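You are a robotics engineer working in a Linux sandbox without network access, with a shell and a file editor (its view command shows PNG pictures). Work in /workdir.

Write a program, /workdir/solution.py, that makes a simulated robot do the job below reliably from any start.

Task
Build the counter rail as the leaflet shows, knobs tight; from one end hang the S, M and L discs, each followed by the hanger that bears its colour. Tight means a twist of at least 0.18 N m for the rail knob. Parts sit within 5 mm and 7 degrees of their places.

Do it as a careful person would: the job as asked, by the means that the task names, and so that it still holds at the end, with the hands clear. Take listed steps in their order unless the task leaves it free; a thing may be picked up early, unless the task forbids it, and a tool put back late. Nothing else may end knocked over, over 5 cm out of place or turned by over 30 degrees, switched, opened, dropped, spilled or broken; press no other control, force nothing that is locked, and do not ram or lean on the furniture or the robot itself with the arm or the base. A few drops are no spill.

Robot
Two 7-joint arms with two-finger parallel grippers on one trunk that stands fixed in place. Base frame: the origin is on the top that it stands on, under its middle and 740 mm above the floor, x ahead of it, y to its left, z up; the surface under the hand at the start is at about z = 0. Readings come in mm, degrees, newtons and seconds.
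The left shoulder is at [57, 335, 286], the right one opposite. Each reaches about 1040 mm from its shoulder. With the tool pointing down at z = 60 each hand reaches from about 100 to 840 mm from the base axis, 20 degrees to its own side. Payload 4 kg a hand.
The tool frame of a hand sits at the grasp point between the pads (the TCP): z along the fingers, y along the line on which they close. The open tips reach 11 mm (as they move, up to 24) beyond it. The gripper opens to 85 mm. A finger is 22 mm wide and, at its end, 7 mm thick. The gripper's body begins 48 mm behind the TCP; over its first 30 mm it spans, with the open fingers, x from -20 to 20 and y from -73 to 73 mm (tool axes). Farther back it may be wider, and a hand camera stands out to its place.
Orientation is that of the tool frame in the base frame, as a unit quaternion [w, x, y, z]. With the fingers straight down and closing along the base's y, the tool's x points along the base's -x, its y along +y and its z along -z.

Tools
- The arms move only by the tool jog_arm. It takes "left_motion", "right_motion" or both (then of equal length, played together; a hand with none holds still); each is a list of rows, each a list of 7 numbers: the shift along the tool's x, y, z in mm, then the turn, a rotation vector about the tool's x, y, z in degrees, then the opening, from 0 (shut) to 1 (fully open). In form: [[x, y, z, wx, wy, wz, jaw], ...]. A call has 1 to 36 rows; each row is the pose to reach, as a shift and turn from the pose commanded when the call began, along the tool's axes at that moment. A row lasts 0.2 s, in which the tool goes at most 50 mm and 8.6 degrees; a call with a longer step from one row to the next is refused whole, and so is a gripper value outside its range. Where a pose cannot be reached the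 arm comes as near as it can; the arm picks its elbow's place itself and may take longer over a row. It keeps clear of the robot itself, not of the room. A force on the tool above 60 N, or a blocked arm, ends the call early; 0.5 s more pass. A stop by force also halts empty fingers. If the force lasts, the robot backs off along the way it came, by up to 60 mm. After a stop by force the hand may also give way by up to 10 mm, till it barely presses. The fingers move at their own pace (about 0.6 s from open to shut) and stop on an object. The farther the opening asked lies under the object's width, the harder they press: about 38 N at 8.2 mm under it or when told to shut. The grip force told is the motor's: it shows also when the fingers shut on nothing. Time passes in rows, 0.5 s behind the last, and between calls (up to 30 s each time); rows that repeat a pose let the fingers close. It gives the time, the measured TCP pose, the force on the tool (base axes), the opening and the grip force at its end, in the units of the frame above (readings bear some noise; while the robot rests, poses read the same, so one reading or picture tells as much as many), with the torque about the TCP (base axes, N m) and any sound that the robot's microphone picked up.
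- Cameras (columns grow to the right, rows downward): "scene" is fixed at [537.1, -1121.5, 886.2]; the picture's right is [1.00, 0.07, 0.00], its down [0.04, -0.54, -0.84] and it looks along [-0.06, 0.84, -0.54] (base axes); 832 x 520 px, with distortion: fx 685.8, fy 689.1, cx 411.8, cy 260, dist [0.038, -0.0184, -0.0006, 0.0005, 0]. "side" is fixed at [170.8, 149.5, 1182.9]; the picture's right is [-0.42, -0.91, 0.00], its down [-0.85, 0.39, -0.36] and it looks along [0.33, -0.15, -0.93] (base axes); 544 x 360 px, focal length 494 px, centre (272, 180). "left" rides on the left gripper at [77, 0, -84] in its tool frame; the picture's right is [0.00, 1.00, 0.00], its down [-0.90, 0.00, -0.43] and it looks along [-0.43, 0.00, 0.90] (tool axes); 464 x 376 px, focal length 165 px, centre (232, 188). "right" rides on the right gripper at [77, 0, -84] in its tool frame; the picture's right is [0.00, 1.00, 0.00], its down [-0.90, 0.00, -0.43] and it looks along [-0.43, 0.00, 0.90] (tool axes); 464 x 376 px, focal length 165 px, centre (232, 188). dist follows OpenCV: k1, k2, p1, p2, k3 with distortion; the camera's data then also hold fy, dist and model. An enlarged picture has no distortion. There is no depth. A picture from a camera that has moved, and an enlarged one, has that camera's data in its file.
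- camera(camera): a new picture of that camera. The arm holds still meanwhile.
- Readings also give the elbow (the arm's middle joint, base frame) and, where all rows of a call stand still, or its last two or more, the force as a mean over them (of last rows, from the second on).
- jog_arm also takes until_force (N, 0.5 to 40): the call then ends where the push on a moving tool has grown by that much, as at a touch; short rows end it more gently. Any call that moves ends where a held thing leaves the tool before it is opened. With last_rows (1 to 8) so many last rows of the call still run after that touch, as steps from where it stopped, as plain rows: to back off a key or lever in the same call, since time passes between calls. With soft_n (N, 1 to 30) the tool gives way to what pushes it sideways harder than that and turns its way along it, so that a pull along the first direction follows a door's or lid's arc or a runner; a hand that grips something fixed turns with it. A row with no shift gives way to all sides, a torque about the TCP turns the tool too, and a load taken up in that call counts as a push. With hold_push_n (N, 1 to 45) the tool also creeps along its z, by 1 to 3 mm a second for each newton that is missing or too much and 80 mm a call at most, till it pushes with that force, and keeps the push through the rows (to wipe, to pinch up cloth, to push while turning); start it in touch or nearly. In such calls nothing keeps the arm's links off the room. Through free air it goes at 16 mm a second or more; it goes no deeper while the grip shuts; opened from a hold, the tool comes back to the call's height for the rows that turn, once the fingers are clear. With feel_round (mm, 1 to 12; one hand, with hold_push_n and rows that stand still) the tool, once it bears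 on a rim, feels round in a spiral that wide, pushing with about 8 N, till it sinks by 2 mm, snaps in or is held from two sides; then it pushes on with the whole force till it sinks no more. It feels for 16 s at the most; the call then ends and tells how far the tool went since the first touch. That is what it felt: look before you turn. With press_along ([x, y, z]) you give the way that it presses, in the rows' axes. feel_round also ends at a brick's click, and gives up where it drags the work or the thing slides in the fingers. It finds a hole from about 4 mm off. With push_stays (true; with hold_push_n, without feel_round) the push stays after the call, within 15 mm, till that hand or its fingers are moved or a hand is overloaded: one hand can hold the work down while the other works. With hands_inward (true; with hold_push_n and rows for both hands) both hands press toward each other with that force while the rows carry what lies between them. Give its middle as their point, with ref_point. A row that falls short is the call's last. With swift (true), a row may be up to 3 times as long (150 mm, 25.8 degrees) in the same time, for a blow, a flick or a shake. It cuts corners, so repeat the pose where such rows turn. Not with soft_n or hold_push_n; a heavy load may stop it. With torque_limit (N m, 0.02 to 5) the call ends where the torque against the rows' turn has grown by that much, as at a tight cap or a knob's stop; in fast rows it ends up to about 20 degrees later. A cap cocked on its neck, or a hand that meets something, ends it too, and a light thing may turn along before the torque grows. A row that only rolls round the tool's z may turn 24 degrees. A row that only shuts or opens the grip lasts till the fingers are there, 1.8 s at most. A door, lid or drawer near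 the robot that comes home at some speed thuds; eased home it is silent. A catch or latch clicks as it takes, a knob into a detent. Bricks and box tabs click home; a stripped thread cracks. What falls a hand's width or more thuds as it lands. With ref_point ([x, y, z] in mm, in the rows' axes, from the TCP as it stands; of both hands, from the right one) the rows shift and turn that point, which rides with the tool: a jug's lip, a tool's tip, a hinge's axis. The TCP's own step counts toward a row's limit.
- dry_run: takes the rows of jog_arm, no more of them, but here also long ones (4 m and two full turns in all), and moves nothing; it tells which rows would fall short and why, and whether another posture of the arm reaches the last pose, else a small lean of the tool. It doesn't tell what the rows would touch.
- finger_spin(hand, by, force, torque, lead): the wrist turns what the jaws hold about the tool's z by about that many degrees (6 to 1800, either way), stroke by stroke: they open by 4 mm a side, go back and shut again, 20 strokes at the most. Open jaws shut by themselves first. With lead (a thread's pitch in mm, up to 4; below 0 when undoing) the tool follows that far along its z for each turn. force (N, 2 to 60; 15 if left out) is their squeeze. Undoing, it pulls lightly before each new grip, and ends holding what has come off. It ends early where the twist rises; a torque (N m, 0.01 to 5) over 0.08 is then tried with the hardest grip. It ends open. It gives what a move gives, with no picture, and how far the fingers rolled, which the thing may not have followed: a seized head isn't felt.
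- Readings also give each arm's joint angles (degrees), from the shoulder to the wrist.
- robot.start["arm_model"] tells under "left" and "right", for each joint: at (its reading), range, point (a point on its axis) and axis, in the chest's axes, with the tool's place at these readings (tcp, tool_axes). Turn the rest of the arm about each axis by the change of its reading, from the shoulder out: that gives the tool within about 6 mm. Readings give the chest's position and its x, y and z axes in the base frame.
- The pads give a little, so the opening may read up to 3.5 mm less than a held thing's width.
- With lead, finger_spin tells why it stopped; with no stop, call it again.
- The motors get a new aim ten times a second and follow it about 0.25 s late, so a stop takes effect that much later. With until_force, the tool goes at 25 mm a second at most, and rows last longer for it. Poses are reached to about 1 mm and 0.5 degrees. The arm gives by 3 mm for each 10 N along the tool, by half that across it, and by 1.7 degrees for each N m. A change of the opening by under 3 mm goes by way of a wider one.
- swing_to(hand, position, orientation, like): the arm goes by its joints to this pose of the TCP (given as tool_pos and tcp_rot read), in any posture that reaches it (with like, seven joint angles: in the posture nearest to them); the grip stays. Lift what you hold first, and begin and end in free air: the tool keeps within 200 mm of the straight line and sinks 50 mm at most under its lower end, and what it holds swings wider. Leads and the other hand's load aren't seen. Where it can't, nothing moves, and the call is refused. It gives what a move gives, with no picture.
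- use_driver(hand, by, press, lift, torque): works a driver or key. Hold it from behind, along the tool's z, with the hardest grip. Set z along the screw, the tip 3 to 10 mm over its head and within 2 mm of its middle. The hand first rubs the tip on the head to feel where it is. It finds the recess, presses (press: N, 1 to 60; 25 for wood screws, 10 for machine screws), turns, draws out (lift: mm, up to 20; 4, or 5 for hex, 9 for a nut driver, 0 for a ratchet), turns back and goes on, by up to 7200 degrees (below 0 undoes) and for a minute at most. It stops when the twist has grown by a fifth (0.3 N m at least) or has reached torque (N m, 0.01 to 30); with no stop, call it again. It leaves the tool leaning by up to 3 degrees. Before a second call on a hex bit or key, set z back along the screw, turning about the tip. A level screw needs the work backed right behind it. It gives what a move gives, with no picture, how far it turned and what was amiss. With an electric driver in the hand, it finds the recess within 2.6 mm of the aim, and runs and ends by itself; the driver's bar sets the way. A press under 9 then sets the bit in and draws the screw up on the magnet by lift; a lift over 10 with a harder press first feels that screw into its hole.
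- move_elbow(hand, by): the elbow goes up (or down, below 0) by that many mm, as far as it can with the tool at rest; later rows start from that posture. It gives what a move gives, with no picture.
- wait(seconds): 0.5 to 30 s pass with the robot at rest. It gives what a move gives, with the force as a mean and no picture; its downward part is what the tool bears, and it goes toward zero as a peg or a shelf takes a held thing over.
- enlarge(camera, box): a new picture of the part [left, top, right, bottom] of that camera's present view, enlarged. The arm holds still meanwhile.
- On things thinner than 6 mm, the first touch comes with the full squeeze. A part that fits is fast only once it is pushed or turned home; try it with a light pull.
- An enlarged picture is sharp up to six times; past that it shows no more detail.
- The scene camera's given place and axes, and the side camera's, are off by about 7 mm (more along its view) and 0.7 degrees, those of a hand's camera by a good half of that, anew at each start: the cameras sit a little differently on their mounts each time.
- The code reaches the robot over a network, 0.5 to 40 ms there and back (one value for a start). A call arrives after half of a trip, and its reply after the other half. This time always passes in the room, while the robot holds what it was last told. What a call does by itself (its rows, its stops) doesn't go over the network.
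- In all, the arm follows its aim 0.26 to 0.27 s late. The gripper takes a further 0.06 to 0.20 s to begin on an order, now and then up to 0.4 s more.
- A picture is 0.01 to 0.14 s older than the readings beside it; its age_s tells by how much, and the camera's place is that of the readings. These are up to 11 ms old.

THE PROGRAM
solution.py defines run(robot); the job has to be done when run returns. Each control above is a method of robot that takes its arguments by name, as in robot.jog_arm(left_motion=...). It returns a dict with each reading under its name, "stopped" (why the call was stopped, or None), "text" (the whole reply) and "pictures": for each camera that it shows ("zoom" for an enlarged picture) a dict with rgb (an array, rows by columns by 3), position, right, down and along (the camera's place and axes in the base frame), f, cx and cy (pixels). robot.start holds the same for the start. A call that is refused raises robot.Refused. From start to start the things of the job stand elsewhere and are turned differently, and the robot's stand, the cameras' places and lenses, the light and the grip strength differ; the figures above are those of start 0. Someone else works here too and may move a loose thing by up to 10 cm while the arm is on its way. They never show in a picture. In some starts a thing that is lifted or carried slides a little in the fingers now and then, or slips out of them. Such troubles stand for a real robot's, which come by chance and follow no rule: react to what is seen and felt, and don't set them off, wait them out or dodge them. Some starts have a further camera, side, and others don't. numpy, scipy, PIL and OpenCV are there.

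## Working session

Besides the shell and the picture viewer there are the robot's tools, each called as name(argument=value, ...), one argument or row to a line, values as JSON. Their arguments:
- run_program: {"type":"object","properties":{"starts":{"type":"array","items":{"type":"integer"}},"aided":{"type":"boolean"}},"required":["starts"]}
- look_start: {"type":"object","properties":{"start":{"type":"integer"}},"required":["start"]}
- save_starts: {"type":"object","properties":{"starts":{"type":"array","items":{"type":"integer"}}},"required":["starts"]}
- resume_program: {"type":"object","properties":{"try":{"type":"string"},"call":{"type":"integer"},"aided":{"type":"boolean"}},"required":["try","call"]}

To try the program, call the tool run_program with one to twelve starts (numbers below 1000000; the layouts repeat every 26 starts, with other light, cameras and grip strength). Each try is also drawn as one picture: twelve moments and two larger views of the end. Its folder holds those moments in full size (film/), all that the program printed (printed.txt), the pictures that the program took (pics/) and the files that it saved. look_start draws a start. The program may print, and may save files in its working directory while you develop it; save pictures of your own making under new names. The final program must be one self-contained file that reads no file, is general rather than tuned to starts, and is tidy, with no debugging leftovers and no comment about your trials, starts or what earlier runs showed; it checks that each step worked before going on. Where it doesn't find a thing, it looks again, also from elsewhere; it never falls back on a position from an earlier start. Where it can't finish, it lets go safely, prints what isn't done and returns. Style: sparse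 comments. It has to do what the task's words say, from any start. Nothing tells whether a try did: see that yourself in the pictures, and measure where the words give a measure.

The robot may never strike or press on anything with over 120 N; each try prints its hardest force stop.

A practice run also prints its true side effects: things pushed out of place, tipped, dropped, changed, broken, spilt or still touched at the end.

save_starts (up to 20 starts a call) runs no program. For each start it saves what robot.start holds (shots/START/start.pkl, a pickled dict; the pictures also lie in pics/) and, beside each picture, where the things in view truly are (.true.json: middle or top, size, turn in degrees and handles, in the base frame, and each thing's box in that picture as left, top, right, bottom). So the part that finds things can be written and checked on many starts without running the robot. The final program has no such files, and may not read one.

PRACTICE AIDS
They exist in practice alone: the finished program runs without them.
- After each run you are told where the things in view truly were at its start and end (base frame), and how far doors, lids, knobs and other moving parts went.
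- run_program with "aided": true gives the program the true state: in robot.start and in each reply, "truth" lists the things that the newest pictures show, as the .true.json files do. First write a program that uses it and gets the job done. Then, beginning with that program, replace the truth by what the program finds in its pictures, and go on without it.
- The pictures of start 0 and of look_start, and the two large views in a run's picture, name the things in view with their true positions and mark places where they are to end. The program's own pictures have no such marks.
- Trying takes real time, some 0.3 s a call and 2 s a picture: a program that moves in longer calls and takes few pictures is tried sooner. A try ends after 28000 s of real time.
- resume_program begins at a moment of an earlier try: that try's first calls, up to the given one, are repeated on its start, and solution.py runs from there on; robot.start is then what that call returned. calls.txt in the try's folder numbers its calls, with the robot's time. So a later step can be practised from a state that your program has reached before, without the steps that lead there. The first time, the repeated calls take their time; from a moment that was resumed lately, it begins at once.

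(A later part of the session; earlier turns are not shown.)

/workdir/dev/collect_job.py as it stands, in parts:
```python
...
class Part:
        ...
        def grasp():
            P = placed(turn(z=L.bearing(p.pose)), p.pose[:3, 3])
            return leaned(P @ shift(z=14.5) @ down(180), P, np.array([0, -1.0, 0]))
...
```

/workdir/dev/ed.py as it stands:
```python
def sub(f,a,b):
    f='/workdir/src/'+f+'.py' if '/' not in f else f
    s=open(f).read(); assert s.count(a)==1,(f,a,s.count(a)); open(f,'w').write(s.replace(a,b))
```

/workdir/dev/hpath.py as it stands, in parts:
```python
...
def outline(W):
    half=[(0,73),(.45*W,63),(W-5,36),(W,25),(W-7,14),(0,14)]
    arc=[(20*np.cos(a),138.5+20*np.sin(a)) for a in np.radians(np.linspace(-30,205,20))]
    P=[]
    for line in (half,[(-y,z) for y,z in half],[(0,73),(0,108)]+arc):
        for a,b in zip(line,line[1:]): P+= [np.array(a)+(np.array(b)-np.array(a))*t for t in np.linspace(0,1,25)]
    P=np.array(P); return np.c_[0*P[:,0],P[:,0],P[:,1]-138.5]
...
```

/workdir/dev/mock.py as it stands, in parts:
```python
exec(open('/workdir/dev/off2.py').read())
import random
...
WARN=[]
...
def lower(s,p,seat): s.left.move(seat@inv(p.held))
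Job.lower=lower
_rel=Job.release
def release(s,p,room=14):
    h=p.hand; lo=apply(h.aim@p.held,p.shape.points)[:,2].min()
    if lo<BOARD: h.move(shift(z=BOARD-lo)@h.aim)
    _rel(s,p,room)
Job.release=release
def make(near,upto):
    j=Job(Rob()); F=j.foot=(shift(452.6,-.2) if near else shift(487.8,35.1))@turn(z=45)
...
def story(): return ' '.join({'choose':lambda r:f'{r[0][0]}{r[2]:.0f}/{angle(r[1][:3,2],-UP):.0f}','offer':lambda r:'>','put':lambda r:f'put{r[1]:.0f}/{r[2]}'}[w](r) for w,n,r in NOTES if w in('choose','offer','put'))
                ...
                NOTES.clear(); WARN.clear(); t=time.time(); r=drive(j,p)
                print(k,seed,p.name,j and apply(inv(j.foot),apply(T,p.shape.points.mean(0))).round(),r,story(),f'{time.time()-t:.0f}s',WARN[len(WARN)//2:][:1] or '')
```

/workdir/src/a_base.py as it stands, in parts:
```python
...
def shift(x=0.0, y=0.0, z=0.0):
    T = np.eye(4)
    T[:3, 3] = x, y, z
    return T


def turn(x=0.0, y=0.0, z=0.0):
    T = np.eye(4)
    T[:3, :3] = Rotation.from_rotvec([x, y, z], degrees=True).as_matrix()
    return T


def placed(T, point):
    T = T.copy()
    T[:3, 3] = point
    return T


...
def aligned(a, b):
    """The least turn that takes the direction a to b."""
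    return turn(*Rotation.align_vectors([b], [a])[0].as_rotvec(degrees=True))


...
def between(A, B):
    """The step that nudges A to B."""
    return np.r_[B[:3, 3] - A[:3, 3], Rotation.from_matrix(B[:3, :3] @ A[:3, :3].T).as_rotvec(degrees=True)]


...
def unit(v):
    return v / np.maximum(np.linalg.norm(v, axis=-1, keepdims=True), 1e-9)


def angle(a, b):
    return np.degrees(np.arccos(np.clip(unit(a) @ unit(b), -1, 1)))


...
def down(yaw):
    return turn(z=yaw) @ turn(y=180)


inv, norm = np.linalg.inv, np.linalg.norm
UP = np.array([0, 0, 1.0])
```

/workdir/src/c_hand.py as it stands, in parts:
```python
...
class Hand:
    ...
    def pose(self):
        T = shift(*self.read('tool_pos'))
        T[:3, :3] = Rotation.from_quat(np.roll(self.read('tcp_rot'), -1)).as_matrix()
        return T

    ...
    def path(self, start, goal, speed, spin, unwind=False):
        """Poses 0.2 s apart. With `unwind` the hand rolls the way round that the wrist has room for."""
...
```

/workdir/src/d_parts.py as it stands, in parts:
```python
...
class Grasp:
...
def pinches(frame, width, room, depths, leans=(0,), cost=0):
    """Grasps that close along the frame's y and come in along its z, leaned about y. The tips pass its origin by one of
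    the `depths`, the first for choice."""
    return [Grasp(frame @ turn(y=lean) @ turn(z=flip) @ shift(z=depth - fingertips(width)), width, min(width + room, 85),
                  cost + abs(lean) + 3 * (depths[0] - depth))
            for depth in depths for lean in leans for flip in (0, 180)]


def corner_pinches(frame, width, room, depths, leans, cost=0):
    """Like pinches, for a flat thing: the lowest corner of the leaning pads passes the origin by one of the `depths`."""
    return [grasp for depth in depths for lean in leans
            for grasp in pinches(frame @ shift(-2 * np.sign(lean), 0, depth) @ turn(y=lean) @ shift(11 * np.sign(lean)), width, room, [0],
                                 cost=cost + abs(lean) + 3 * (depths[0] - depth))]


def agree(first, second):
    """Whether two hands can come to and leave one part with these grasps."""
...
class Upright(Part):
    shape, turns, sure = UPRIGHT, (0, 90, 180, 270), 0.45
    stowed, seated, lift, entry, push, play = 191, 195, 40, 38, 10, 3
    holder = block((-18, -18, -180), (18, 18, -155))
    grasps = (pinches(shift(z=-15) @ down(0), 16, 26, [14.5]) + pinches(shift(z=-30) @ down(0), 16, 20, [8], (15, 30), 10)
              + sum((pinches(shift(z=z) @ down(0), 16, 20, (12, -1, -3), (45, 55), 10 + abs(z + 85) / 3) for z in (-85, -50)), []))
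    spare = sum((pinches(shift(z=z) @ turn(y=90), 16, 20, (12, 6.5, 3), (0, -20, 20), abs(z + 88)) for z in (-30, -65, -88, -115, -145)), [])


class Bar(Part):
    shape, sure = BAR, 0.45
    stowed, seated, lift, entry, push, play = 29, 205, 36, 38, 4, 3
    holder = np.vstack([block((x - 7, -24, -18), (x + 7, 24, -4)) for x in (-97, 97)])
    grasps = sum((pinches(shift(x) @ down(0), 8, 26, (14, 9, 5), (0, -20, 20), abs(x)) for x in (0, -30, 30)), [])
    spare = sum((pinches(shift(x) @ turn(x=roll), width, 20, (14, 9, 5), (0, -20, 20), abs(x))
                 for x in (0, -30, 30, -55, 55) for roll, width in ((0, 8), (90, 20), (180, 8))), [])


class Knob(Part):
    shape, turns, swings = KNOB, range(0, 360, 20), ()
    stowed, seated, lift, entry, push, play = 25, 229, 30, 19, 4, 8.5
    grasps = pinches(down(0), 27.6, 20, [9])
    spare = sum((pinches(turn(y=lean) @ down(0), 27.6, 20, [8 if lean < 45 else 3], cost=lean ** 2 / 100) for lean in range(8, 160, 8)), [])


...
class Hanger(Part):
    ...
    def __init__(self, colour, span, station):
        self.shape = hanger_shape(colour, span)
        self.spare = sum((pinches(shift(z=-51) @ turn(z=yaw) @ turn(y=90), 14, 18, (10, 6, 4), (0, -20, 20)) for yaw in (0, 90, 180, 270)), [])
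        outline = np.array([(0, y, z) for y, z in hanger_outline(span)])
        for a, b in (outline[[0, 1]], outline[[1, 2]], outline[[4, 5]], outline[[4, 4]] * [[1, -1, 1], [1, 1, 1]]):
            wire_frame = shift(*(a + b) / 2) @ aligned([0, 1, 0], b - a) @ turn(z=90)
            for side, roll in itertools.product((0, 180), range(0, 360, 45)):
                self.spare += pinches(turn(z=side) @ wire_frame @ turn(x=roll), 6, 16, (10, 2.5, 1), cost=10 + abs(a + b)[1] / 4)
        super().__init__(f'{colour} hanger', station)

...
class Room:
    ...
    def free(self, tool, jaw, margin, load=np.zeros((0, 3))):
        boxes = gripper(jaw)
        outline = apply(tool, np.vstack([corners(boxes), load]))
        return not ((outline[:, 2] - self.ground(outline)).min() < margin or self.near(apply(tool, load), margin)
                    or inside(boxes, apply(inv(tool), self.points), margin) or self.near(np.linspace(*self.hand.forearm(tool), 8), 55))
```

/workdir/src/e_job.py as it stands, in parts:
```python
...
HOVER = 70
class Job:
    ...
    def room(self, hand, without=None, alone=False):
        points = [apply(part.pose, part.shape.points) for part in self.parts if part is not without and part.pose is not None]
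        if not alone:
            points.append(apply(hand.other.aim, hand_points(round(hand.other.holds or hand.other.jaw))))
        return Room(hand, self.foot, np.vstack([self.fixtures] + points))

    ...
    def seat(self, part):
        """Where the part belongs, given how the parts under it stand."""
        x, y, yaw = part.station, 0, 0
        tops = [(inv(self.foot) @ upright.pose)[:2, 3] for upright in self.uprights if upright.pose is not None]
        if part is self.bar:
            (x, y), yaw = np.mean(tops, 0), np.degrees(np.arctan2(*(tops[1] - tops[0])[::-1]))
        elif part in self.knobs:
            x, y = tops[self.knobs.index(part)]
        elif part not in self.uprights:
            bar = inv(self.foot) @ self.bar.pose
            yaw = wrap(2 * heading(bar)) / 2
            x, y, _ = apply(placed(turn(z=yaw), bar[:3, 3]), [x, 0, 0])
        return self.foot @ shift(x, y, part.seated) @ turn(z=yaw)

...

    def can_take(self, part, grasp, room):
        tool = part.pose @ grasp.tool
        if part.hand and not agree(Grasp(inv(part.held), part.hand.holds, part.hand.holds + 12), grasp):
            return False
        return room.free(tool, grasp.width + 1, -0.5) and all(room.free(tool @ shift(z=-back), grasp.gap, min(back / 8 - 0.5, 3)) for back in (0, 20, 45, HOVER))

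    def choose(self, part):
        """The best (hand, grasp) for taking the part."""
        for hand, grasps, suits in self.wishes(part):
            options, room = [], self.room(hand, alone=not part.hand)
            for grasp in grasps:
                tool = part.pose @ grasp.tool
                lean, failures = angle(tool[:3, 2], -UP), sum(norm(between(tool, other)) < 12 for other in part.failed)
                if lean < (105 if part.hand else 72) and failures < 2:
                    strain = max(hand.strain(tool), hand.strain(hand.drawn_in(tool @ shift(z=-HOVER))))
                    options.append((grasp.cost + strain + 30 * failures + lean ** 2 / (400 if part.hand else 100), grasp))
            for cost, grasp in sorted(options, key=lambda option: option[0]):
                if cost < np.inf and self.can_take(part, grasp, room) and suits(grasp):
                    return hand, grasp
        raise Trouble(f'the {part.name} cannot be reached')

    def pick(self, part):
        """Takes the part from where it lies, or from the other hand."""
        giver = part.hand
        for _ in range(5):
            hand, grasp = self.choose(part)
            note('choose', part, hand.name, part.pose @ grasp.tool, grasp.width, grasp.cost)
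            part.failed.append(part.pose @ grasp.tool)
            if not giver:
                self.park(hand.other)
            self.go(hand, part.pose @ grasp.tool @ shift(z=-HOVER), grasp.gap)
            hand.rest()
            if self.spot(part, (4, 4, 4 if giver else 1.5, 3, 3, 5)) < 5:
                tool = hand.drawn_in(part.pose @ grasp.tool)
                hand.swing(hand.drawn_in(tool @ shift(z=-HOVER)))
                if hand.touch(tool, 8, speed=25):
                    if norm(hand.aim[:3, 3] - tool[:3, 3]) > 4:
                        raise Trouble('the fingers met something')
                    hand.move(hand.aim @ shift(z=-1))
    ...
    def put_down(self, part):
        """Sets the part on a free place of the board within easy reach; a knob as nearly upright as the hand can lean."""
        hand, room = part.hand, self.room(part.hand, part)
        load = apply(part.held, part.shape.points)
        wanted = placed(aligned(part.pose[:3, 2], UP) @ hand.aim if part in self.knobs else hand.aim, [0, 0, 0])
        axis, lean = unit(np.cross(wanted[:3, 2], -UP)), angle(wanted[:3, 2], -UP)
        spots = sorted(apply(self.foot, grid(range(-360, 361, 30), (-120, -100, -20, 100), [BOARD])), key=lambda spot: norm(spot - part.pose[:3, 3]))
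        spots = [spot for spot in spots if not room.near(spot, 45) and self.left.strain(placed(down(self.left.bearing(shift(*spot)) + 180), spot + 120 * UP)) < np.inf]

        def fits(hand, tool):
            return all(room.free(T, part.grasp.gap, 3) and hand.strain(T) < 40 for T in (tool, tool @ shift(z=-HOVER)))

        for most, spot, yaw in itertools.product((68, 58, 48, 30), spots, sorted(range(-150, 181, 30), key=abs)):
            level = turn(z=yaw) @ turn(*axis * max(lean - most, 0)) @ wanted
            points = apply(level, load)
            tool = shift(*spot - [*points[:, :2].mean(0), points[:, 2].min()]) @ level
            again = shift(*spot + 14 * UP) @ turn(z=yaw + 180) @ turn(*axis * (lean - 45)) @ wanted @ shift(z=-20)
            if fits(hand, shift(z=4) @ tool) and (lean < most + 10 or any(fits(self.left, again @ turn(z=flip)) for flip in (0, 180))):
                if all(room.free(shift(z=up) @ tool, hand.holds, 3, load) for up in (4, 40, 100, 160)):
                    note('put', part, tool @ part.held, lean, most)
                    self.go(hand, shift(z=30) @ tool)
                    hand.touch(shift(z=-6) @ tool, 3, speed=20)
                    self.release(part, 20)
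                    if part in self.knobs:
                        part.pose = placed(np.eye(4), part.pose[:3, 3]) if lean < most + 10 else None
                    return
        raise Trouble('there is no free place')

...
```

```bash
cd /workdir && python - <<'EOF'
import sys; sys.path.insert(0,'/workdir/dev')
from ed import sub
sub('d_parts','''            for side, roll in itertools.product((0, 180), range(0, 360, 45)):
                self.spare += pinches(turn(z=side) @ wire_frame @ turn(x=roll), 6, 16, (10, 2.5, 1), cost=10 + abs(a + b)[1] / 4)
''','''            for side, roll in itertools.product((0, 180), range(0, 360, 30)):
                self.spare += corner_pinches(turn(z=side) @ wire_frame @ turn(x=roll), 6, 16, (10, 2.8, 1.3), range(-36, 37, 18), 10 + abs(a + b)[1] / 4)
''')
sub('d_parts','''sum((pinches(shift(z=-51) @ turn(z=yaw) @ turn(y=90), 14, 18, (10, 6, 4), (0, -20, 20)) for yaw''','''sum((corner_pinches(shift(z=-51) @ turn(z=yaw) @ turn(y=90), 14, 18, (10, 6, 4), range(-36, 37, 18)) for yaw''')
sub('d_parts',"for a, b in (outline[[0, 1]], outline[[1, 2]], outline[[4, 5]], outline[[4, 4]] * [[1, -1, 1], [1, 1, 1]]):",
 "bottom = [outline[[4, 5]], outline[4] * [[1, 1, 1], [1, 0.6, 1]], outline[4] * [[1, -1, 1], [1, 1, 1]]]\n        for a, b in (outline[[0, 1]], outline[[1, 2]], *bottom):")
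sub('d_parts','''    spare = sum((pinches(turn(y=lean) @ down(0), 27.6, 20, [8 if lean < 45 else 3], cost=lean ** 2 / 100) for lean in range(8, 160, 8)), [])''',
'''    spare = sum((pinches(turn(y=lean) @ down(roll), 27.6, 20, [8 if lean < 30 else 3], cost=lean ** 2 / 100 + 4 * abs(roll))
                 for lean in range(8, 180, 8) for roll in (0, -45, 45, 90)), [])''')
sub('d_parts','''sum((pinches(shift(z=z) @ turn(y=90), 16, 20, (12, 6.5, 3), (0, -20, 20), abs(z + 88)) for z in (-30, -65, -88, -115, -145)), [])''',
'''sum((corner_pinches(shift(z=z) @ turn(y=90), 16, 20, (12, 7, 4), range(-40, 41, 20), abs(z + 88)) for z in range(-13, -170, -25)), [])''')
sub('d_parts','''sum((pinches(shift(x) @ turn(x=roll), width, 20, (14, 9, 5), (0, -20, 20), abs(x))
                 for x in (0, -30, 30, -55, 55) for roll''','''sum((corner_pinches(shift(x) @ turn(x=roll), width, 20, (14, 9, 5), range(-40, 41, 20), abs(x))
                 for x in (0, -30, 30, -55, 55) for roll''')
sub('e_job','''    def can_take(self, part, grasp, room):
        tool = part.pose @ grasp.tool
        if part.hand and not agree(Grasp(inv(part.held), part.hand.holds, part.hand.holds + 12), grasp):
            return False
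        return room.free(tool, grasp.width + 1, -0.5) and all(room.free(tool @ shift(z=-back), grasp.gap, min(back / 8 - 0.5, 3)) for back in (0, 20, 45, HOVER))
''','''    def opening(self, part, grasp, room):
        """How wide the fingers may be on their way to the grasp; None if they don't fit there."""
        tool = part.pose @ grasp.tool
        if part.hand and not agree(Grasp(inv(part.held), part.hand.holds, part.hand.holds + 12), grasp):
            return None
        return next((gap for gap in (grasp.gap, grasp.width + 8) if room.free(tool, grasp.width + 1, -0.5)
                     and all(room.free(tool @ shift(z=-back), gap, min(back / 8 - 0.5, 3)) for back in (0, 20, 45, HOVER))), None)
''')
sub('e_job','''                if cost < np.inf and self.can_take(part, grasp, room) and suits(grasp):
                    return hand, grasp
''','''                gap = self.opening(part, grasp, room) if cost < np.inf else None
                if gap and suits(grasp):
                    return hand, grasp, gap
''')
sub('e_job','The best (hand, grasp) for','The best (hand, grasp, opening) for')
sub('e_job',"hand, grasp = self.choose(part)","hand, grasp, gap = self.choose(part)")
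sub('e_job',"shift(z=-HOVER), grasp.gap)","shift(z=-HOVER), gap)")
sub('e_job',"(68, 58, 48, 30)","(68, 58, 48, 30, 0)")
sub('e_job','''                    if part in self.knobs:
                        part.pose = placed(np.eye(4), part.pose[:3, 3]) if lean < most + 10 else None
''','''                    if part in self.knobs and lean > 30:
                        self.inspect(part, part.pose)
''')
sub('dev/mock.py',"Job.lower=lower","""Job.lower=lower
def inspect(s,p,T): p.pose=placed(np.eye(4),T[:3,3]) if angle(T[:3,2],UP)<28 else placed(aligned(UP,unit(T[:3,2]*[1,1,0])),[*T[:2,3],25])
Job.inspect=inspect
_go=Job.go
def go(s,h,g,jaw=None):
    n=len(WARN); a=h.aim; _go(s,h,g,jaw)
    if len(WARN)>n: WARN[n:]=[(w,'from',between(down(0),a).round().tolist(),'to',between(down(0),g).round().tolist()) for w in WARN[n:]]
Job.go=go""")
sub('dev/mock.py',"story(),f'{time.time()-t:.0f}s'","story(),f'{time.time()-t:.0f}s'")
EOF
(python dev/mock.py "[0,1,2,3,4]" 0 8 > /tmp/a.txt 2>&1 &  python dev/mock.py "[5,7,8,10]" 0 8 > /tmp/b.txt 2>&1; wait); cat /tmp/a.txt /tmp/b.txt | grep -v "ok [^[]*$" | sed 's/first //; s/second //; s/  */ /g; s/\.0//g' | cut -c1-200; grep -c " ok " /tmp/a.txt /tmp/b.txt
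```

```text
0 1 upright [-80. -17. 49.] ok l16/45 0s [(('left', 4, 126, -29, 708), 'from', [530, 78, 320, 8, -26, -123], 'to', [410, -41, 116, 5, -45, 13])]
0 4 upright [-5. 76. 19.] the first upright cannot be reached 1s 
0 5 upright [351. -17. 19.] the first upright cannot be reached 1s 
0 6 upright [234. -71. 19.] ok l16/0 > r16/60 > l16/45 3s [(('right', 7, 157, -9, 708), 'from', [337, -17, 363, -0, -60, 0], 'to', [453, 0, 340, 35, -35, 85])]
1 0 upright [97. 17. 49.] ok l16/45 0s [(('left', 7, 127, -31, 707), 'from', [495, 42, 320, 8, -26, -123], 'to', [485, 58, 116, 17, -43, 41])]
1 1 upright [ 11. 122. 19.] the second upright cannot be reached 1s 
1 2 upright [355. -84. 19.] ok l16/20 > r16/81 > l16/75 3s [(('right', 37, 140, -91, 707), 'from', [515, -22, 387, 76, -39, 53], 'to', [408, 0, 340, 33, -13, -99])]
1 6 upright [173. -71. 19.] the second upright cannot be reached 0s 
2 2 bar [391. -82. 18.] the bar cannot be reached 1s 
2 3 bar [ 61. -27. 52.] ok r20/0 > l8/52 2s [(('right', 4, 122, -92, 646), 'from', [376, -55, 383, 51, -16, 40], 'to', [460, -474, 400, 57, 40, -98])]
2 4 bar [-61. 71. 22.] the bar cannot be reached 0s 
3 0 knob [-171. 103. 25.] ok l28/26 put96/30 l28/42 put48/68 l28/0 7s [(('left', 1, 128, 4, 708), 'from', [375, -240, 104, 10, -29, 37], 'to', [459, -176, 92, -52, -16, -133])]
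3 1 knob [239. -75. 25.] ok l28/10 put88/30 l28/42 put48/68 l28/0 5s [(('left', 5, 128, -9, 708), 'from', [586, -42, 105, -37, -13, -136], 'to', [504, -109, 92, 14, -40, 38])]
3 2 knob [259. 117. 25.] there is no free place l28/10 2s 
3 3 knob [-207. 21. 55.] there is no free place l28/50 3s [(('left', 7, 128, -28, 705), 'from', [495, 42, 320, 8, -26, -123], 'to', [222, -133, 113, -0, -50, 3])]
3 4 knob [ 53. -149. 25.] ok l28/60 put120/30 l28/42 put48/68 l28/0 7s [(('left', 2, 128, -8, 708), 'from', [605, -18, 103, -35, -14, -131], 'to', [534, -96, 92, 21, -38, 41])]
3 5 knob [214. 72. 25.] ok l28/28 put152/30 l28/42 put48/68 l28/0 5s [(('left', 4, 129, 11, 708), 'from', [408, -203, 103, 9, -29, 34], 'to', [498, -147, 92, -54, -11, -135])]
3 7 knob [-229. -118. 25.] there is no free place l28/9 4s 
4 2 knob [ 217. -153. 25.] ok l28/60 put120/30 l28/42 put48/68 l28/0 6s [(('left', 4, 130, 10, 707), 'from', [431, -183, 103, 10, -29, 37], 'to', [516, -121, 92, -52, -15, -134])]
4 6 knob [-140. 119. 25.] ok l28/24 put136/30 l28/43 put48/68 l28/0 6s [(('left', 4, 130, -3, 707), 'from', [372, -237, 103, 8, -29, 32], 'to', [454, -168, 91, -50, -31, -143])]
4 7 knob [-205. 81. 25.] ok l28/28 put152/30 l28/42 put48/68 l28/0 6s [(('left', 2, 129, 0, 707), 'from', [414, -210, 103, 12, -28, 45], 'to', [482, -129, 92, -46, -28, -129])]
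5 0 yellow disc [ 267. -109. 13.] ok l76/0 > r4/28 > l4/75 6s [(('left', 16, 124, 64, 701), 'from', [451, 75, 337, -72, -33, -57], 'to', [364, -89, 295, -0, -0, 135])]
5 3 yellow disc [ 242. -166. 13.] ok l76/14 > r4/53 > l4/75 5s [(('right', 4, 126, -53, 679), 'from', [463, -67, 358, 72, -33, 57], 'to', [460, -474, 400, 57, 40, -98])]
5 4 yellow disc [298. -86. 13.] ok l76/14 > r76/79 > l4/77 3s [(('right', 20, 133, -57, 708), 'from', [495, -439, 400, 57, 40, -98], 'to', [502, -93, 349, 71, -49, 70])]
5 5 yellow disc [ 318. -136. 13.] ok l76/14 > r76/80 > l4/78 4s [(('right', 26, 135, -67, 708), 'from', [495, -439, 400, 57, 40, -98], 'to', [503, -93, 348, 73, -46, 67])]
5 6 yellow disc [289. -95. 13.] ok l76/0 > r4/73 > l4/75 5s [(('left', 16, 124, 64, 701), 'from', [451, 75, 337, -72, -33, -57], 'to', [364, -89, 295, -0, 0, 135])]
7 1 red disc [ 390. -128. 13.] ok l76/28 > r4/86 > l4/75 3s [(('left', 13, 129, 56, 708), 'from', [408, 64, 340, -72, -33, -57], 'to', [541, 88, 295, -0, 0, 135])]
8 0 yellow hanger [ 20. -11. 48.] ok r6/30 > l6/37 2s [(('right', 19, 129, 49, 708), 'from', [460, -474, 400, 57, 40, -98], 'to', [525, -78, 121, -22, 27, -99])]
8 3 yellow hanger [-143. 9. 48.] ok r6/30 > l6/59 2s [(('right', 6, 125, 59, 667), 'from', [301, -37, 130, -30, 2, -6], 'to', [373, 0, 340, 50, -71, 155])]
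8 5 yellow hanger [173. -28. 48.] ok r6/30 > l6/56 2s [(('left', 11, 123, 8, 654), 'from', [509, 325, 345, -0, 0, -105], 'to', [228, 46, 466, -23, -52, 27])]
8 7 yellow hanger [ 15. -37. 48.] ok r6/0 > l6/52 2s [(('left', 8, 121, 19, 667), 'from', [509, 325, 345, -0, 0, -105], 'to', [263, 116, 478, -35, -38, 17])]
10 0 red hanger [-30. 2. 48.] ok r6/35 > l6/79 3s [(('right', 29, 122, -4, 698), 'from', [460, -474, 400, 57, 40, -98], 'to', [370, 48, 127, -2, -43, -125])]
10 2 red hanger [-275. -157. 18.] ok r6/0 > l6/52 3s [(('left', 8, 126, 20, 683), 'from', [509, 325, 345, -0, 0, -105], 'to', [243, 86, 502, -35, -38, 17])]
10 5 red hanger [60. 14. 48.] there is no clear way r6/30 > l6/58 2s 
10 7 red hanger [-71. -6. 48.] ok r6/30 > l6/42 4s [(('right', 55, 137, -109, 708), 'from', [328, -6, 73, 7, -42, -156], 'to', [408, -0, 400, 85, -39, 58])]
/tmp/a.txt:31
/tmp/b.txt:31
```

```bash
cd /workdir; ls; wc -l src/*.py; cat src/a_base.py src/b_shapes.py
```

```text
dev
mk.sh
pics
pics.bin
runs
shots
solution.py
src
src_v1
start0
survey.py
   87 src/a_base.py
  163 src/b_shapes.py
  218 src/b_sight.py
   74 src/b_survey.py
  159 src/c_hand.py
  176 src/d_parts.py
  565 src/e_job.py
 1442 total
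"""Builds the counter rail, then hangs the size discs and the hangers on it.

The left hand mounts; the right hand gives a second view, and helps to regrasp what has been dropped.
Poses are 4x4 matrices, in mm and degrees.
"""
import collections
import dataclasses
import functools
import itertools

import cv2
import numpy as np
from scipy import ndimage
from scipy.spatial import cKDTree
from scipy.spatial.distance import cdist
from scipy.spatial.transform import Rotation


class Trouble(Exception):
    """A step did not go as planned."""


# Geometry

def shift(x=0.0, y=0.0, z=0.0):
    T = np.eye(4)
    T[:3, 3] = x, y, z
    return T


def turn(x=0.0, y=0.0, z=0.0):
    T = np.eye(4)
    T[:3, :3] = Rotation.from_rotvec([x, y, z], degrees=True).as_matrix()
    return T


def placed(T, point):
    T = T.copy()
    T[:3, 3] = point
    return T


def at_height(T, z):
    return placed(T, [*T[:2, 3], z])


def aligned(a, b):
    """The least turn that takes the direction a to b."""
    return turn(*Rotation.align_vectors([b], [a])[0].as_rotvec(degrees=True))


def nudged(T, step):
    """T shifted and turned about its own origin, along the base's axes."""
    return placed(turn(*step[3:]) @ T, T[:3, 3] + step[:3])


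def between(A, B):
    """The step that nudges A to B."""
    return np.r_[B[:3, 3] - A[:3, 3], Rotation.from_matrix(B[:3, :3] @ A[:3, :3].T).as_rotvec(degrees=True)]


def apply(T, points):
    return np.asarray(points, float) @ T[:3, :3].T + T[:3, 3]


def unit(v):
    return v / np.maximum(np.linalg.norm(v, axis=-1, keepdims=True), 1e-9)


def angle(a, b):
    return np.degrees(np.arccos(np.clip(unit(a) @ unit(b), -1, 1)))


def wrap(degrees):
    return (degrees + 180) % 360 - 180


def heading(T):
    return np.degrees(np.arctan2(T[1, 0] - T[0, 1], T[0, 0] + T[1, 1]))


def down(yaw):
    return turn(z=yaw) @ turn(y=180)


inv, norm = np.linalg.inv, np.linalg.norm
UP = np.array([0, 0, 1.0])


# Shapes

def skin(rings, hollow=False):
    """Samples the edges of a surface given as rings of points: (point, two facet normals, length) per row."""
    rings = np.asarray(rings, float)
    ahead = np.roll(rings, -1, 1)
    facets = unit(np.cross(ahead[:-1] - rings[1:], ahead[1:] - rings[:-1])) * (-1 if hollow else 1)
    middles = rings.mean(1)
    caps = [np.broadcast_to(unit(middles[a] - middles[b]), rings[:1].shape) for a, b in ((0, 1), (-1, -2))]
    capped = np.concatenate([caps[0], facets, caps[1]])
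    edges = [(rings, ahead, capped[:-1], capped[1:]), (rings[:-1], rings[1:], np.roll(facets, 1, 1), facets)]
    a, b, n1, n2 = (np.vstack([edge[k].reshape(-1, 3) for edge in edges]) for k in range(4))
    length = norm(b - a, axis=1)
    counts = np.maximum(np.ceil(length / np.clip(length / 25, 2.5, 15)), 1).astype(int)
    row = np.repeat(np.arange(len(a)), counts)
    t = np.concatenate([(np.arange(n) + 0.5) / n for n in counts])[:, None]
    return np.c_[a[row] + (b - a)[row] * t, n1[row], n2[row], (length / counts)[row]]


def prism(outline, low, high, frame=np.eye(4), hollow=False):
    return skin([apply(frame, [(x, y, z) for x, y in outline]) for z in (low, high)], hollow)


def arc(radius, first=0, last=345, count=24):
    a = np.radians(np.linspace(first, last, count))
    return radius * np.c_[np.cos(a), np.sin(a)]


def oblong(x, y):
    return [(x, y), (-x, y), (-x, -y), (x, -y)]


def lathe(profile):
    return skin([[(x, y, z) for x, y in arc(radius, 0, 350, 36)] for radius, z in profile])


def dense(line, step=5):
    line = np.asarray(line, float)
    return np.vstack([np.linspace(a, b, int(np.ceil(norm(b - a) / step)), endpoint=False) for a, b in zip(line, line[1:])] + [line[-1:]])


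def wire(line, radius=3):
    along = unit(np.gradient(line, axis=0))
    across = np.cross(along, [1, 0, 0])
    return skin([p + np.outer(arc(radius, 0, 330, 12)[:, 0], [1, 0, 0]) + np.outer(arc(radius, 0, 330, 12)[:, 1], a) for p, a in zip(line, across)])


def grid(*axes):
    return np.array(list(itertools.product(*axes)), float)


FACING_X = turn(z=90) @ turn(x=90)
SOCKETS, NOTCHES = (-190, 190), (-125, -75, -25, 25, 75, 125)


class Shape:
    """`skins` are (ink, edges), fitted to pictures. `marks` are (ink, points, weight), for the search.
    `close_ups` are (point, size in mm) that are worth a picture. `twins` are lists of poses that look much the same
    from afar. `core` are the middles of 3 mm balls that hide what is behind them."""

    def __init__(self, skins, marks, close_ups, twins=(), core=np.zeros((0, 3))):
        self.skins, self.marks, self.close_ups, self.twins, self.core = skins, marks, close_ups, twins, core
        points = np.vstack([edges[:, :3] for _, edges in skins] + [marks[0][1]])
        self.points = points[np.unique(np.round(points / 3), axis=0, return_index=True)[1]]

    def hides(self, points, eye):
        way = unit(eye - points)
        ahead = way @ self.core.T - (way * points).sum(1)[:, None]
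        return ((ahead > 5) & (cdist(points, self.core, 'sqeuclidean') - ahead ** 2 < 2.8 ** 2)).any(1)


def foot_shape():
    frames = [prism(oblong(half, half), 40.9, 41, shift(x), hollow) for x in SOCKETS for half, hollow in ((14.1, False), (9.1, True))]
    rim = np.vstack([grid(range(-200, 201, 25), (-67, 67), [41]), grid((-230, 230), (-40, 0, 40), [41])])
    return Shape([('bright', np.vstack(frames))],
                 [('wood', grid(range(-210, 211, 30), (-45, -22, 22, 45), [41]), 1), ('wood', rim, -1)],
                 [((x, 0, 41), 80) for x in SOCKETS])


def upright_shape():
    body = np.vstack([prism(oblong(8, 8), -180, 0), prism(arc(3), 0, 31)])
    body[:, 9] *= np.where(body[:, 2] > -1, 4, 1)
    ends = [flip @ shift(z=z) for flip in (np.eye(4), shift(z=-165) @ turn(x=180)) for z in (0, -8, 8, -16, 16, -24, 24, -32, 32)]
    return Shape([('any', body)],
                 [('metal', grid([0], [0], range(-175, 31, 10)), 1), ('plumb', grid((-7, 7), (-7, 7), range(-150, 0, 15)), 2)],
                 [((0, 0, 8), 70), ((0, 0, -120), 170)],
                 [[turn(z=a) for a in (0, 30, 60)], ends])


def bar_shape():
    top = [(x + dx, z) for x in NOTCHES[::-1] for dx, z in ((6.5, 10), (4, 7.5), (4, 3), (-4, 3), (-4, 7.5), (-6.5, 10))]
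    pieces = [prism([(-180, -10), (180, -10), (180, 10), *top, (-180, 10)], -4, 4, turn(x=90))]
    pieces += [prism(arc(11), -10, 10, shift(x)) for x in SOCKETS] + [prism(arc(3.9), 9.9, 10, shift(x), True) for x in SOCKETS]
    body = np.vstack(pieces)
    body[:, 9] *= np.where(body[:, 9] < 5, 2, 0.5)
    marks = np.vstack([grid(range(-180, 181, 10), [0], [8]), grid((-197, -190, 190, 197), (-7, 7), [8])])
    return Shape([('any', body)], [('metal', marks, 1)], [((-150, 0, 5), 140), ((0, 0, 5), 170), ((150, 0, 5), 140)],
                 [[turn(x=a) for a in range(0, 360, 30)], [shift(x) @ turn(x=a) for x in (0, -7, 7, -14, 14) for a in (0, 180)]])


def knob_shape():
    profile = [(8.5, -14), (10.9, -11.6), (12.5, -9), (13.5, -5.5), (14, -2), (13.9, 2.5), (12.5, 6.8), (10, 10.5), (7.2, 12.7), (4, 14)]
    ring = np.c_[arc(24, 0, 315, 8), np.zeros(8)]
    return Shape([('dark', lathe(0.985 * np.array(profile)))], [('dark', grid((-7, 7), (-7, 7), (-5, 5)), 1), ('dark', ring, -1)], [((0, 0, 0), 60)])


def disc_shape(colour):
    outline = [*arc(38, -78, 258, 56), (-4.5, -30), (-4.5, 6), (4.5, 6), (4.5, -30)]
    face = np.vstack([arc(33, -60, 240, 16), arc(20, -45, 225, 8)])
    return Shape([(colour, prism(outline, -2, 2, FACING_X))], [(colour, np.c_[np.zeros(24), face], 1)], [((0, 0, 0), 125)],
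                 [[turn(x=a) for a in range(0, 360, 15)]])


def hanger_outline(span):
    return [(0, -65.5), (0.45 * span, -75.5), (span - 5, -102.5), (span, -113.5), (span - 7, -124.5), (0, -124.5)]


def hanger_shape(colour, span):
    half = hanger_outline(span)
    loop = half + [(-y, z) for y, z in half[-2::-1]]
    lines = [dense([(0, y, z) for y, z in line], step) for line, step in ((loop, 8), ([(0, -42), (0, -30.5), *arc(20, -30, 205, 20)], 4))]
    return Shape([('blue', np.vstack([wire(line) for line in lines])), (colour, prism(oblong(7, 7), -61.5, -43.5))],
                 [('blue', np.vstack(lines)[::2], 1), (colour, grid((-4, 4), (-4, 4), (-57, -48)), 0.8)],
                 [((0, 0, -20), 120), ((0, 0, -65), 320)],
                 [[np.eye(4), turn(z=180)]],
                 np.vstack([dense(line, 3) for line in lines] + [grid((-4, 0, 4), (-4, 0, 4), range(-58, -45, 4))]))


FOOT, UPRIGHT, BAR, KNOB = foot_shape(), upright_shape(), bar_shape(), knob_shape()


def fingertips(width):
    return np.interp(width, [0, 28, 52, 70, 85], [24, 23.5, 21, 17, 11])


def gripper(width):
    """Boxes (low corner, high corner) that hold the hand, in the tool frame."""
    gap, tip = width / 2, fingertips(width)
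    finger = [((-11, gap, tip - 38), (11, gap + 7.5, tip)), ((-13, gap + 6, tip - 38), (13, gap + 15, tip - 18)),
              ((-18, gap * 0.8 + 2, tip - 56), (18, gap * 0.8 + 38, tip - 38)), ((-19, gap * 0.4 + 4, -55), (19, gap * 0.4 + 56, tip - 56))]
    finger += [((a[0], -b[1], a[2]), (b[0], -a[1], b[2])) for a, b in finger]
    return np.array(finger + [((-20, -68, -80), (20, 68, -50)), ((-42, -46, -330), (42, 46, -80)), ((42, -24, -135), (98, 24, -88))])


def block(low, high, step=7):
    return grid(*[np.linspace(a, b, int((b - a) / step) + 2) for a, b in zip(low, high)])


@functools.cache
def hand_points(width):
    return np.vstack([block(low, high, max(7, min(high - low) / 4)) for low, high in gripper(width)])


def inside(boxes, points, margin):
    low, high = boxes[:, 0] - margin, boxes[:, 1] + margin
    near = points[((points > low.min(0)) & (points < high.max(0))).all(1), None]
    return ((near > low) & (near < high)).all(2).any()


def corners(boxes):
    return boxes[:, list(itertools.product((0, 1), repeat=3)), range(3)].reshape(-1, 3)
```

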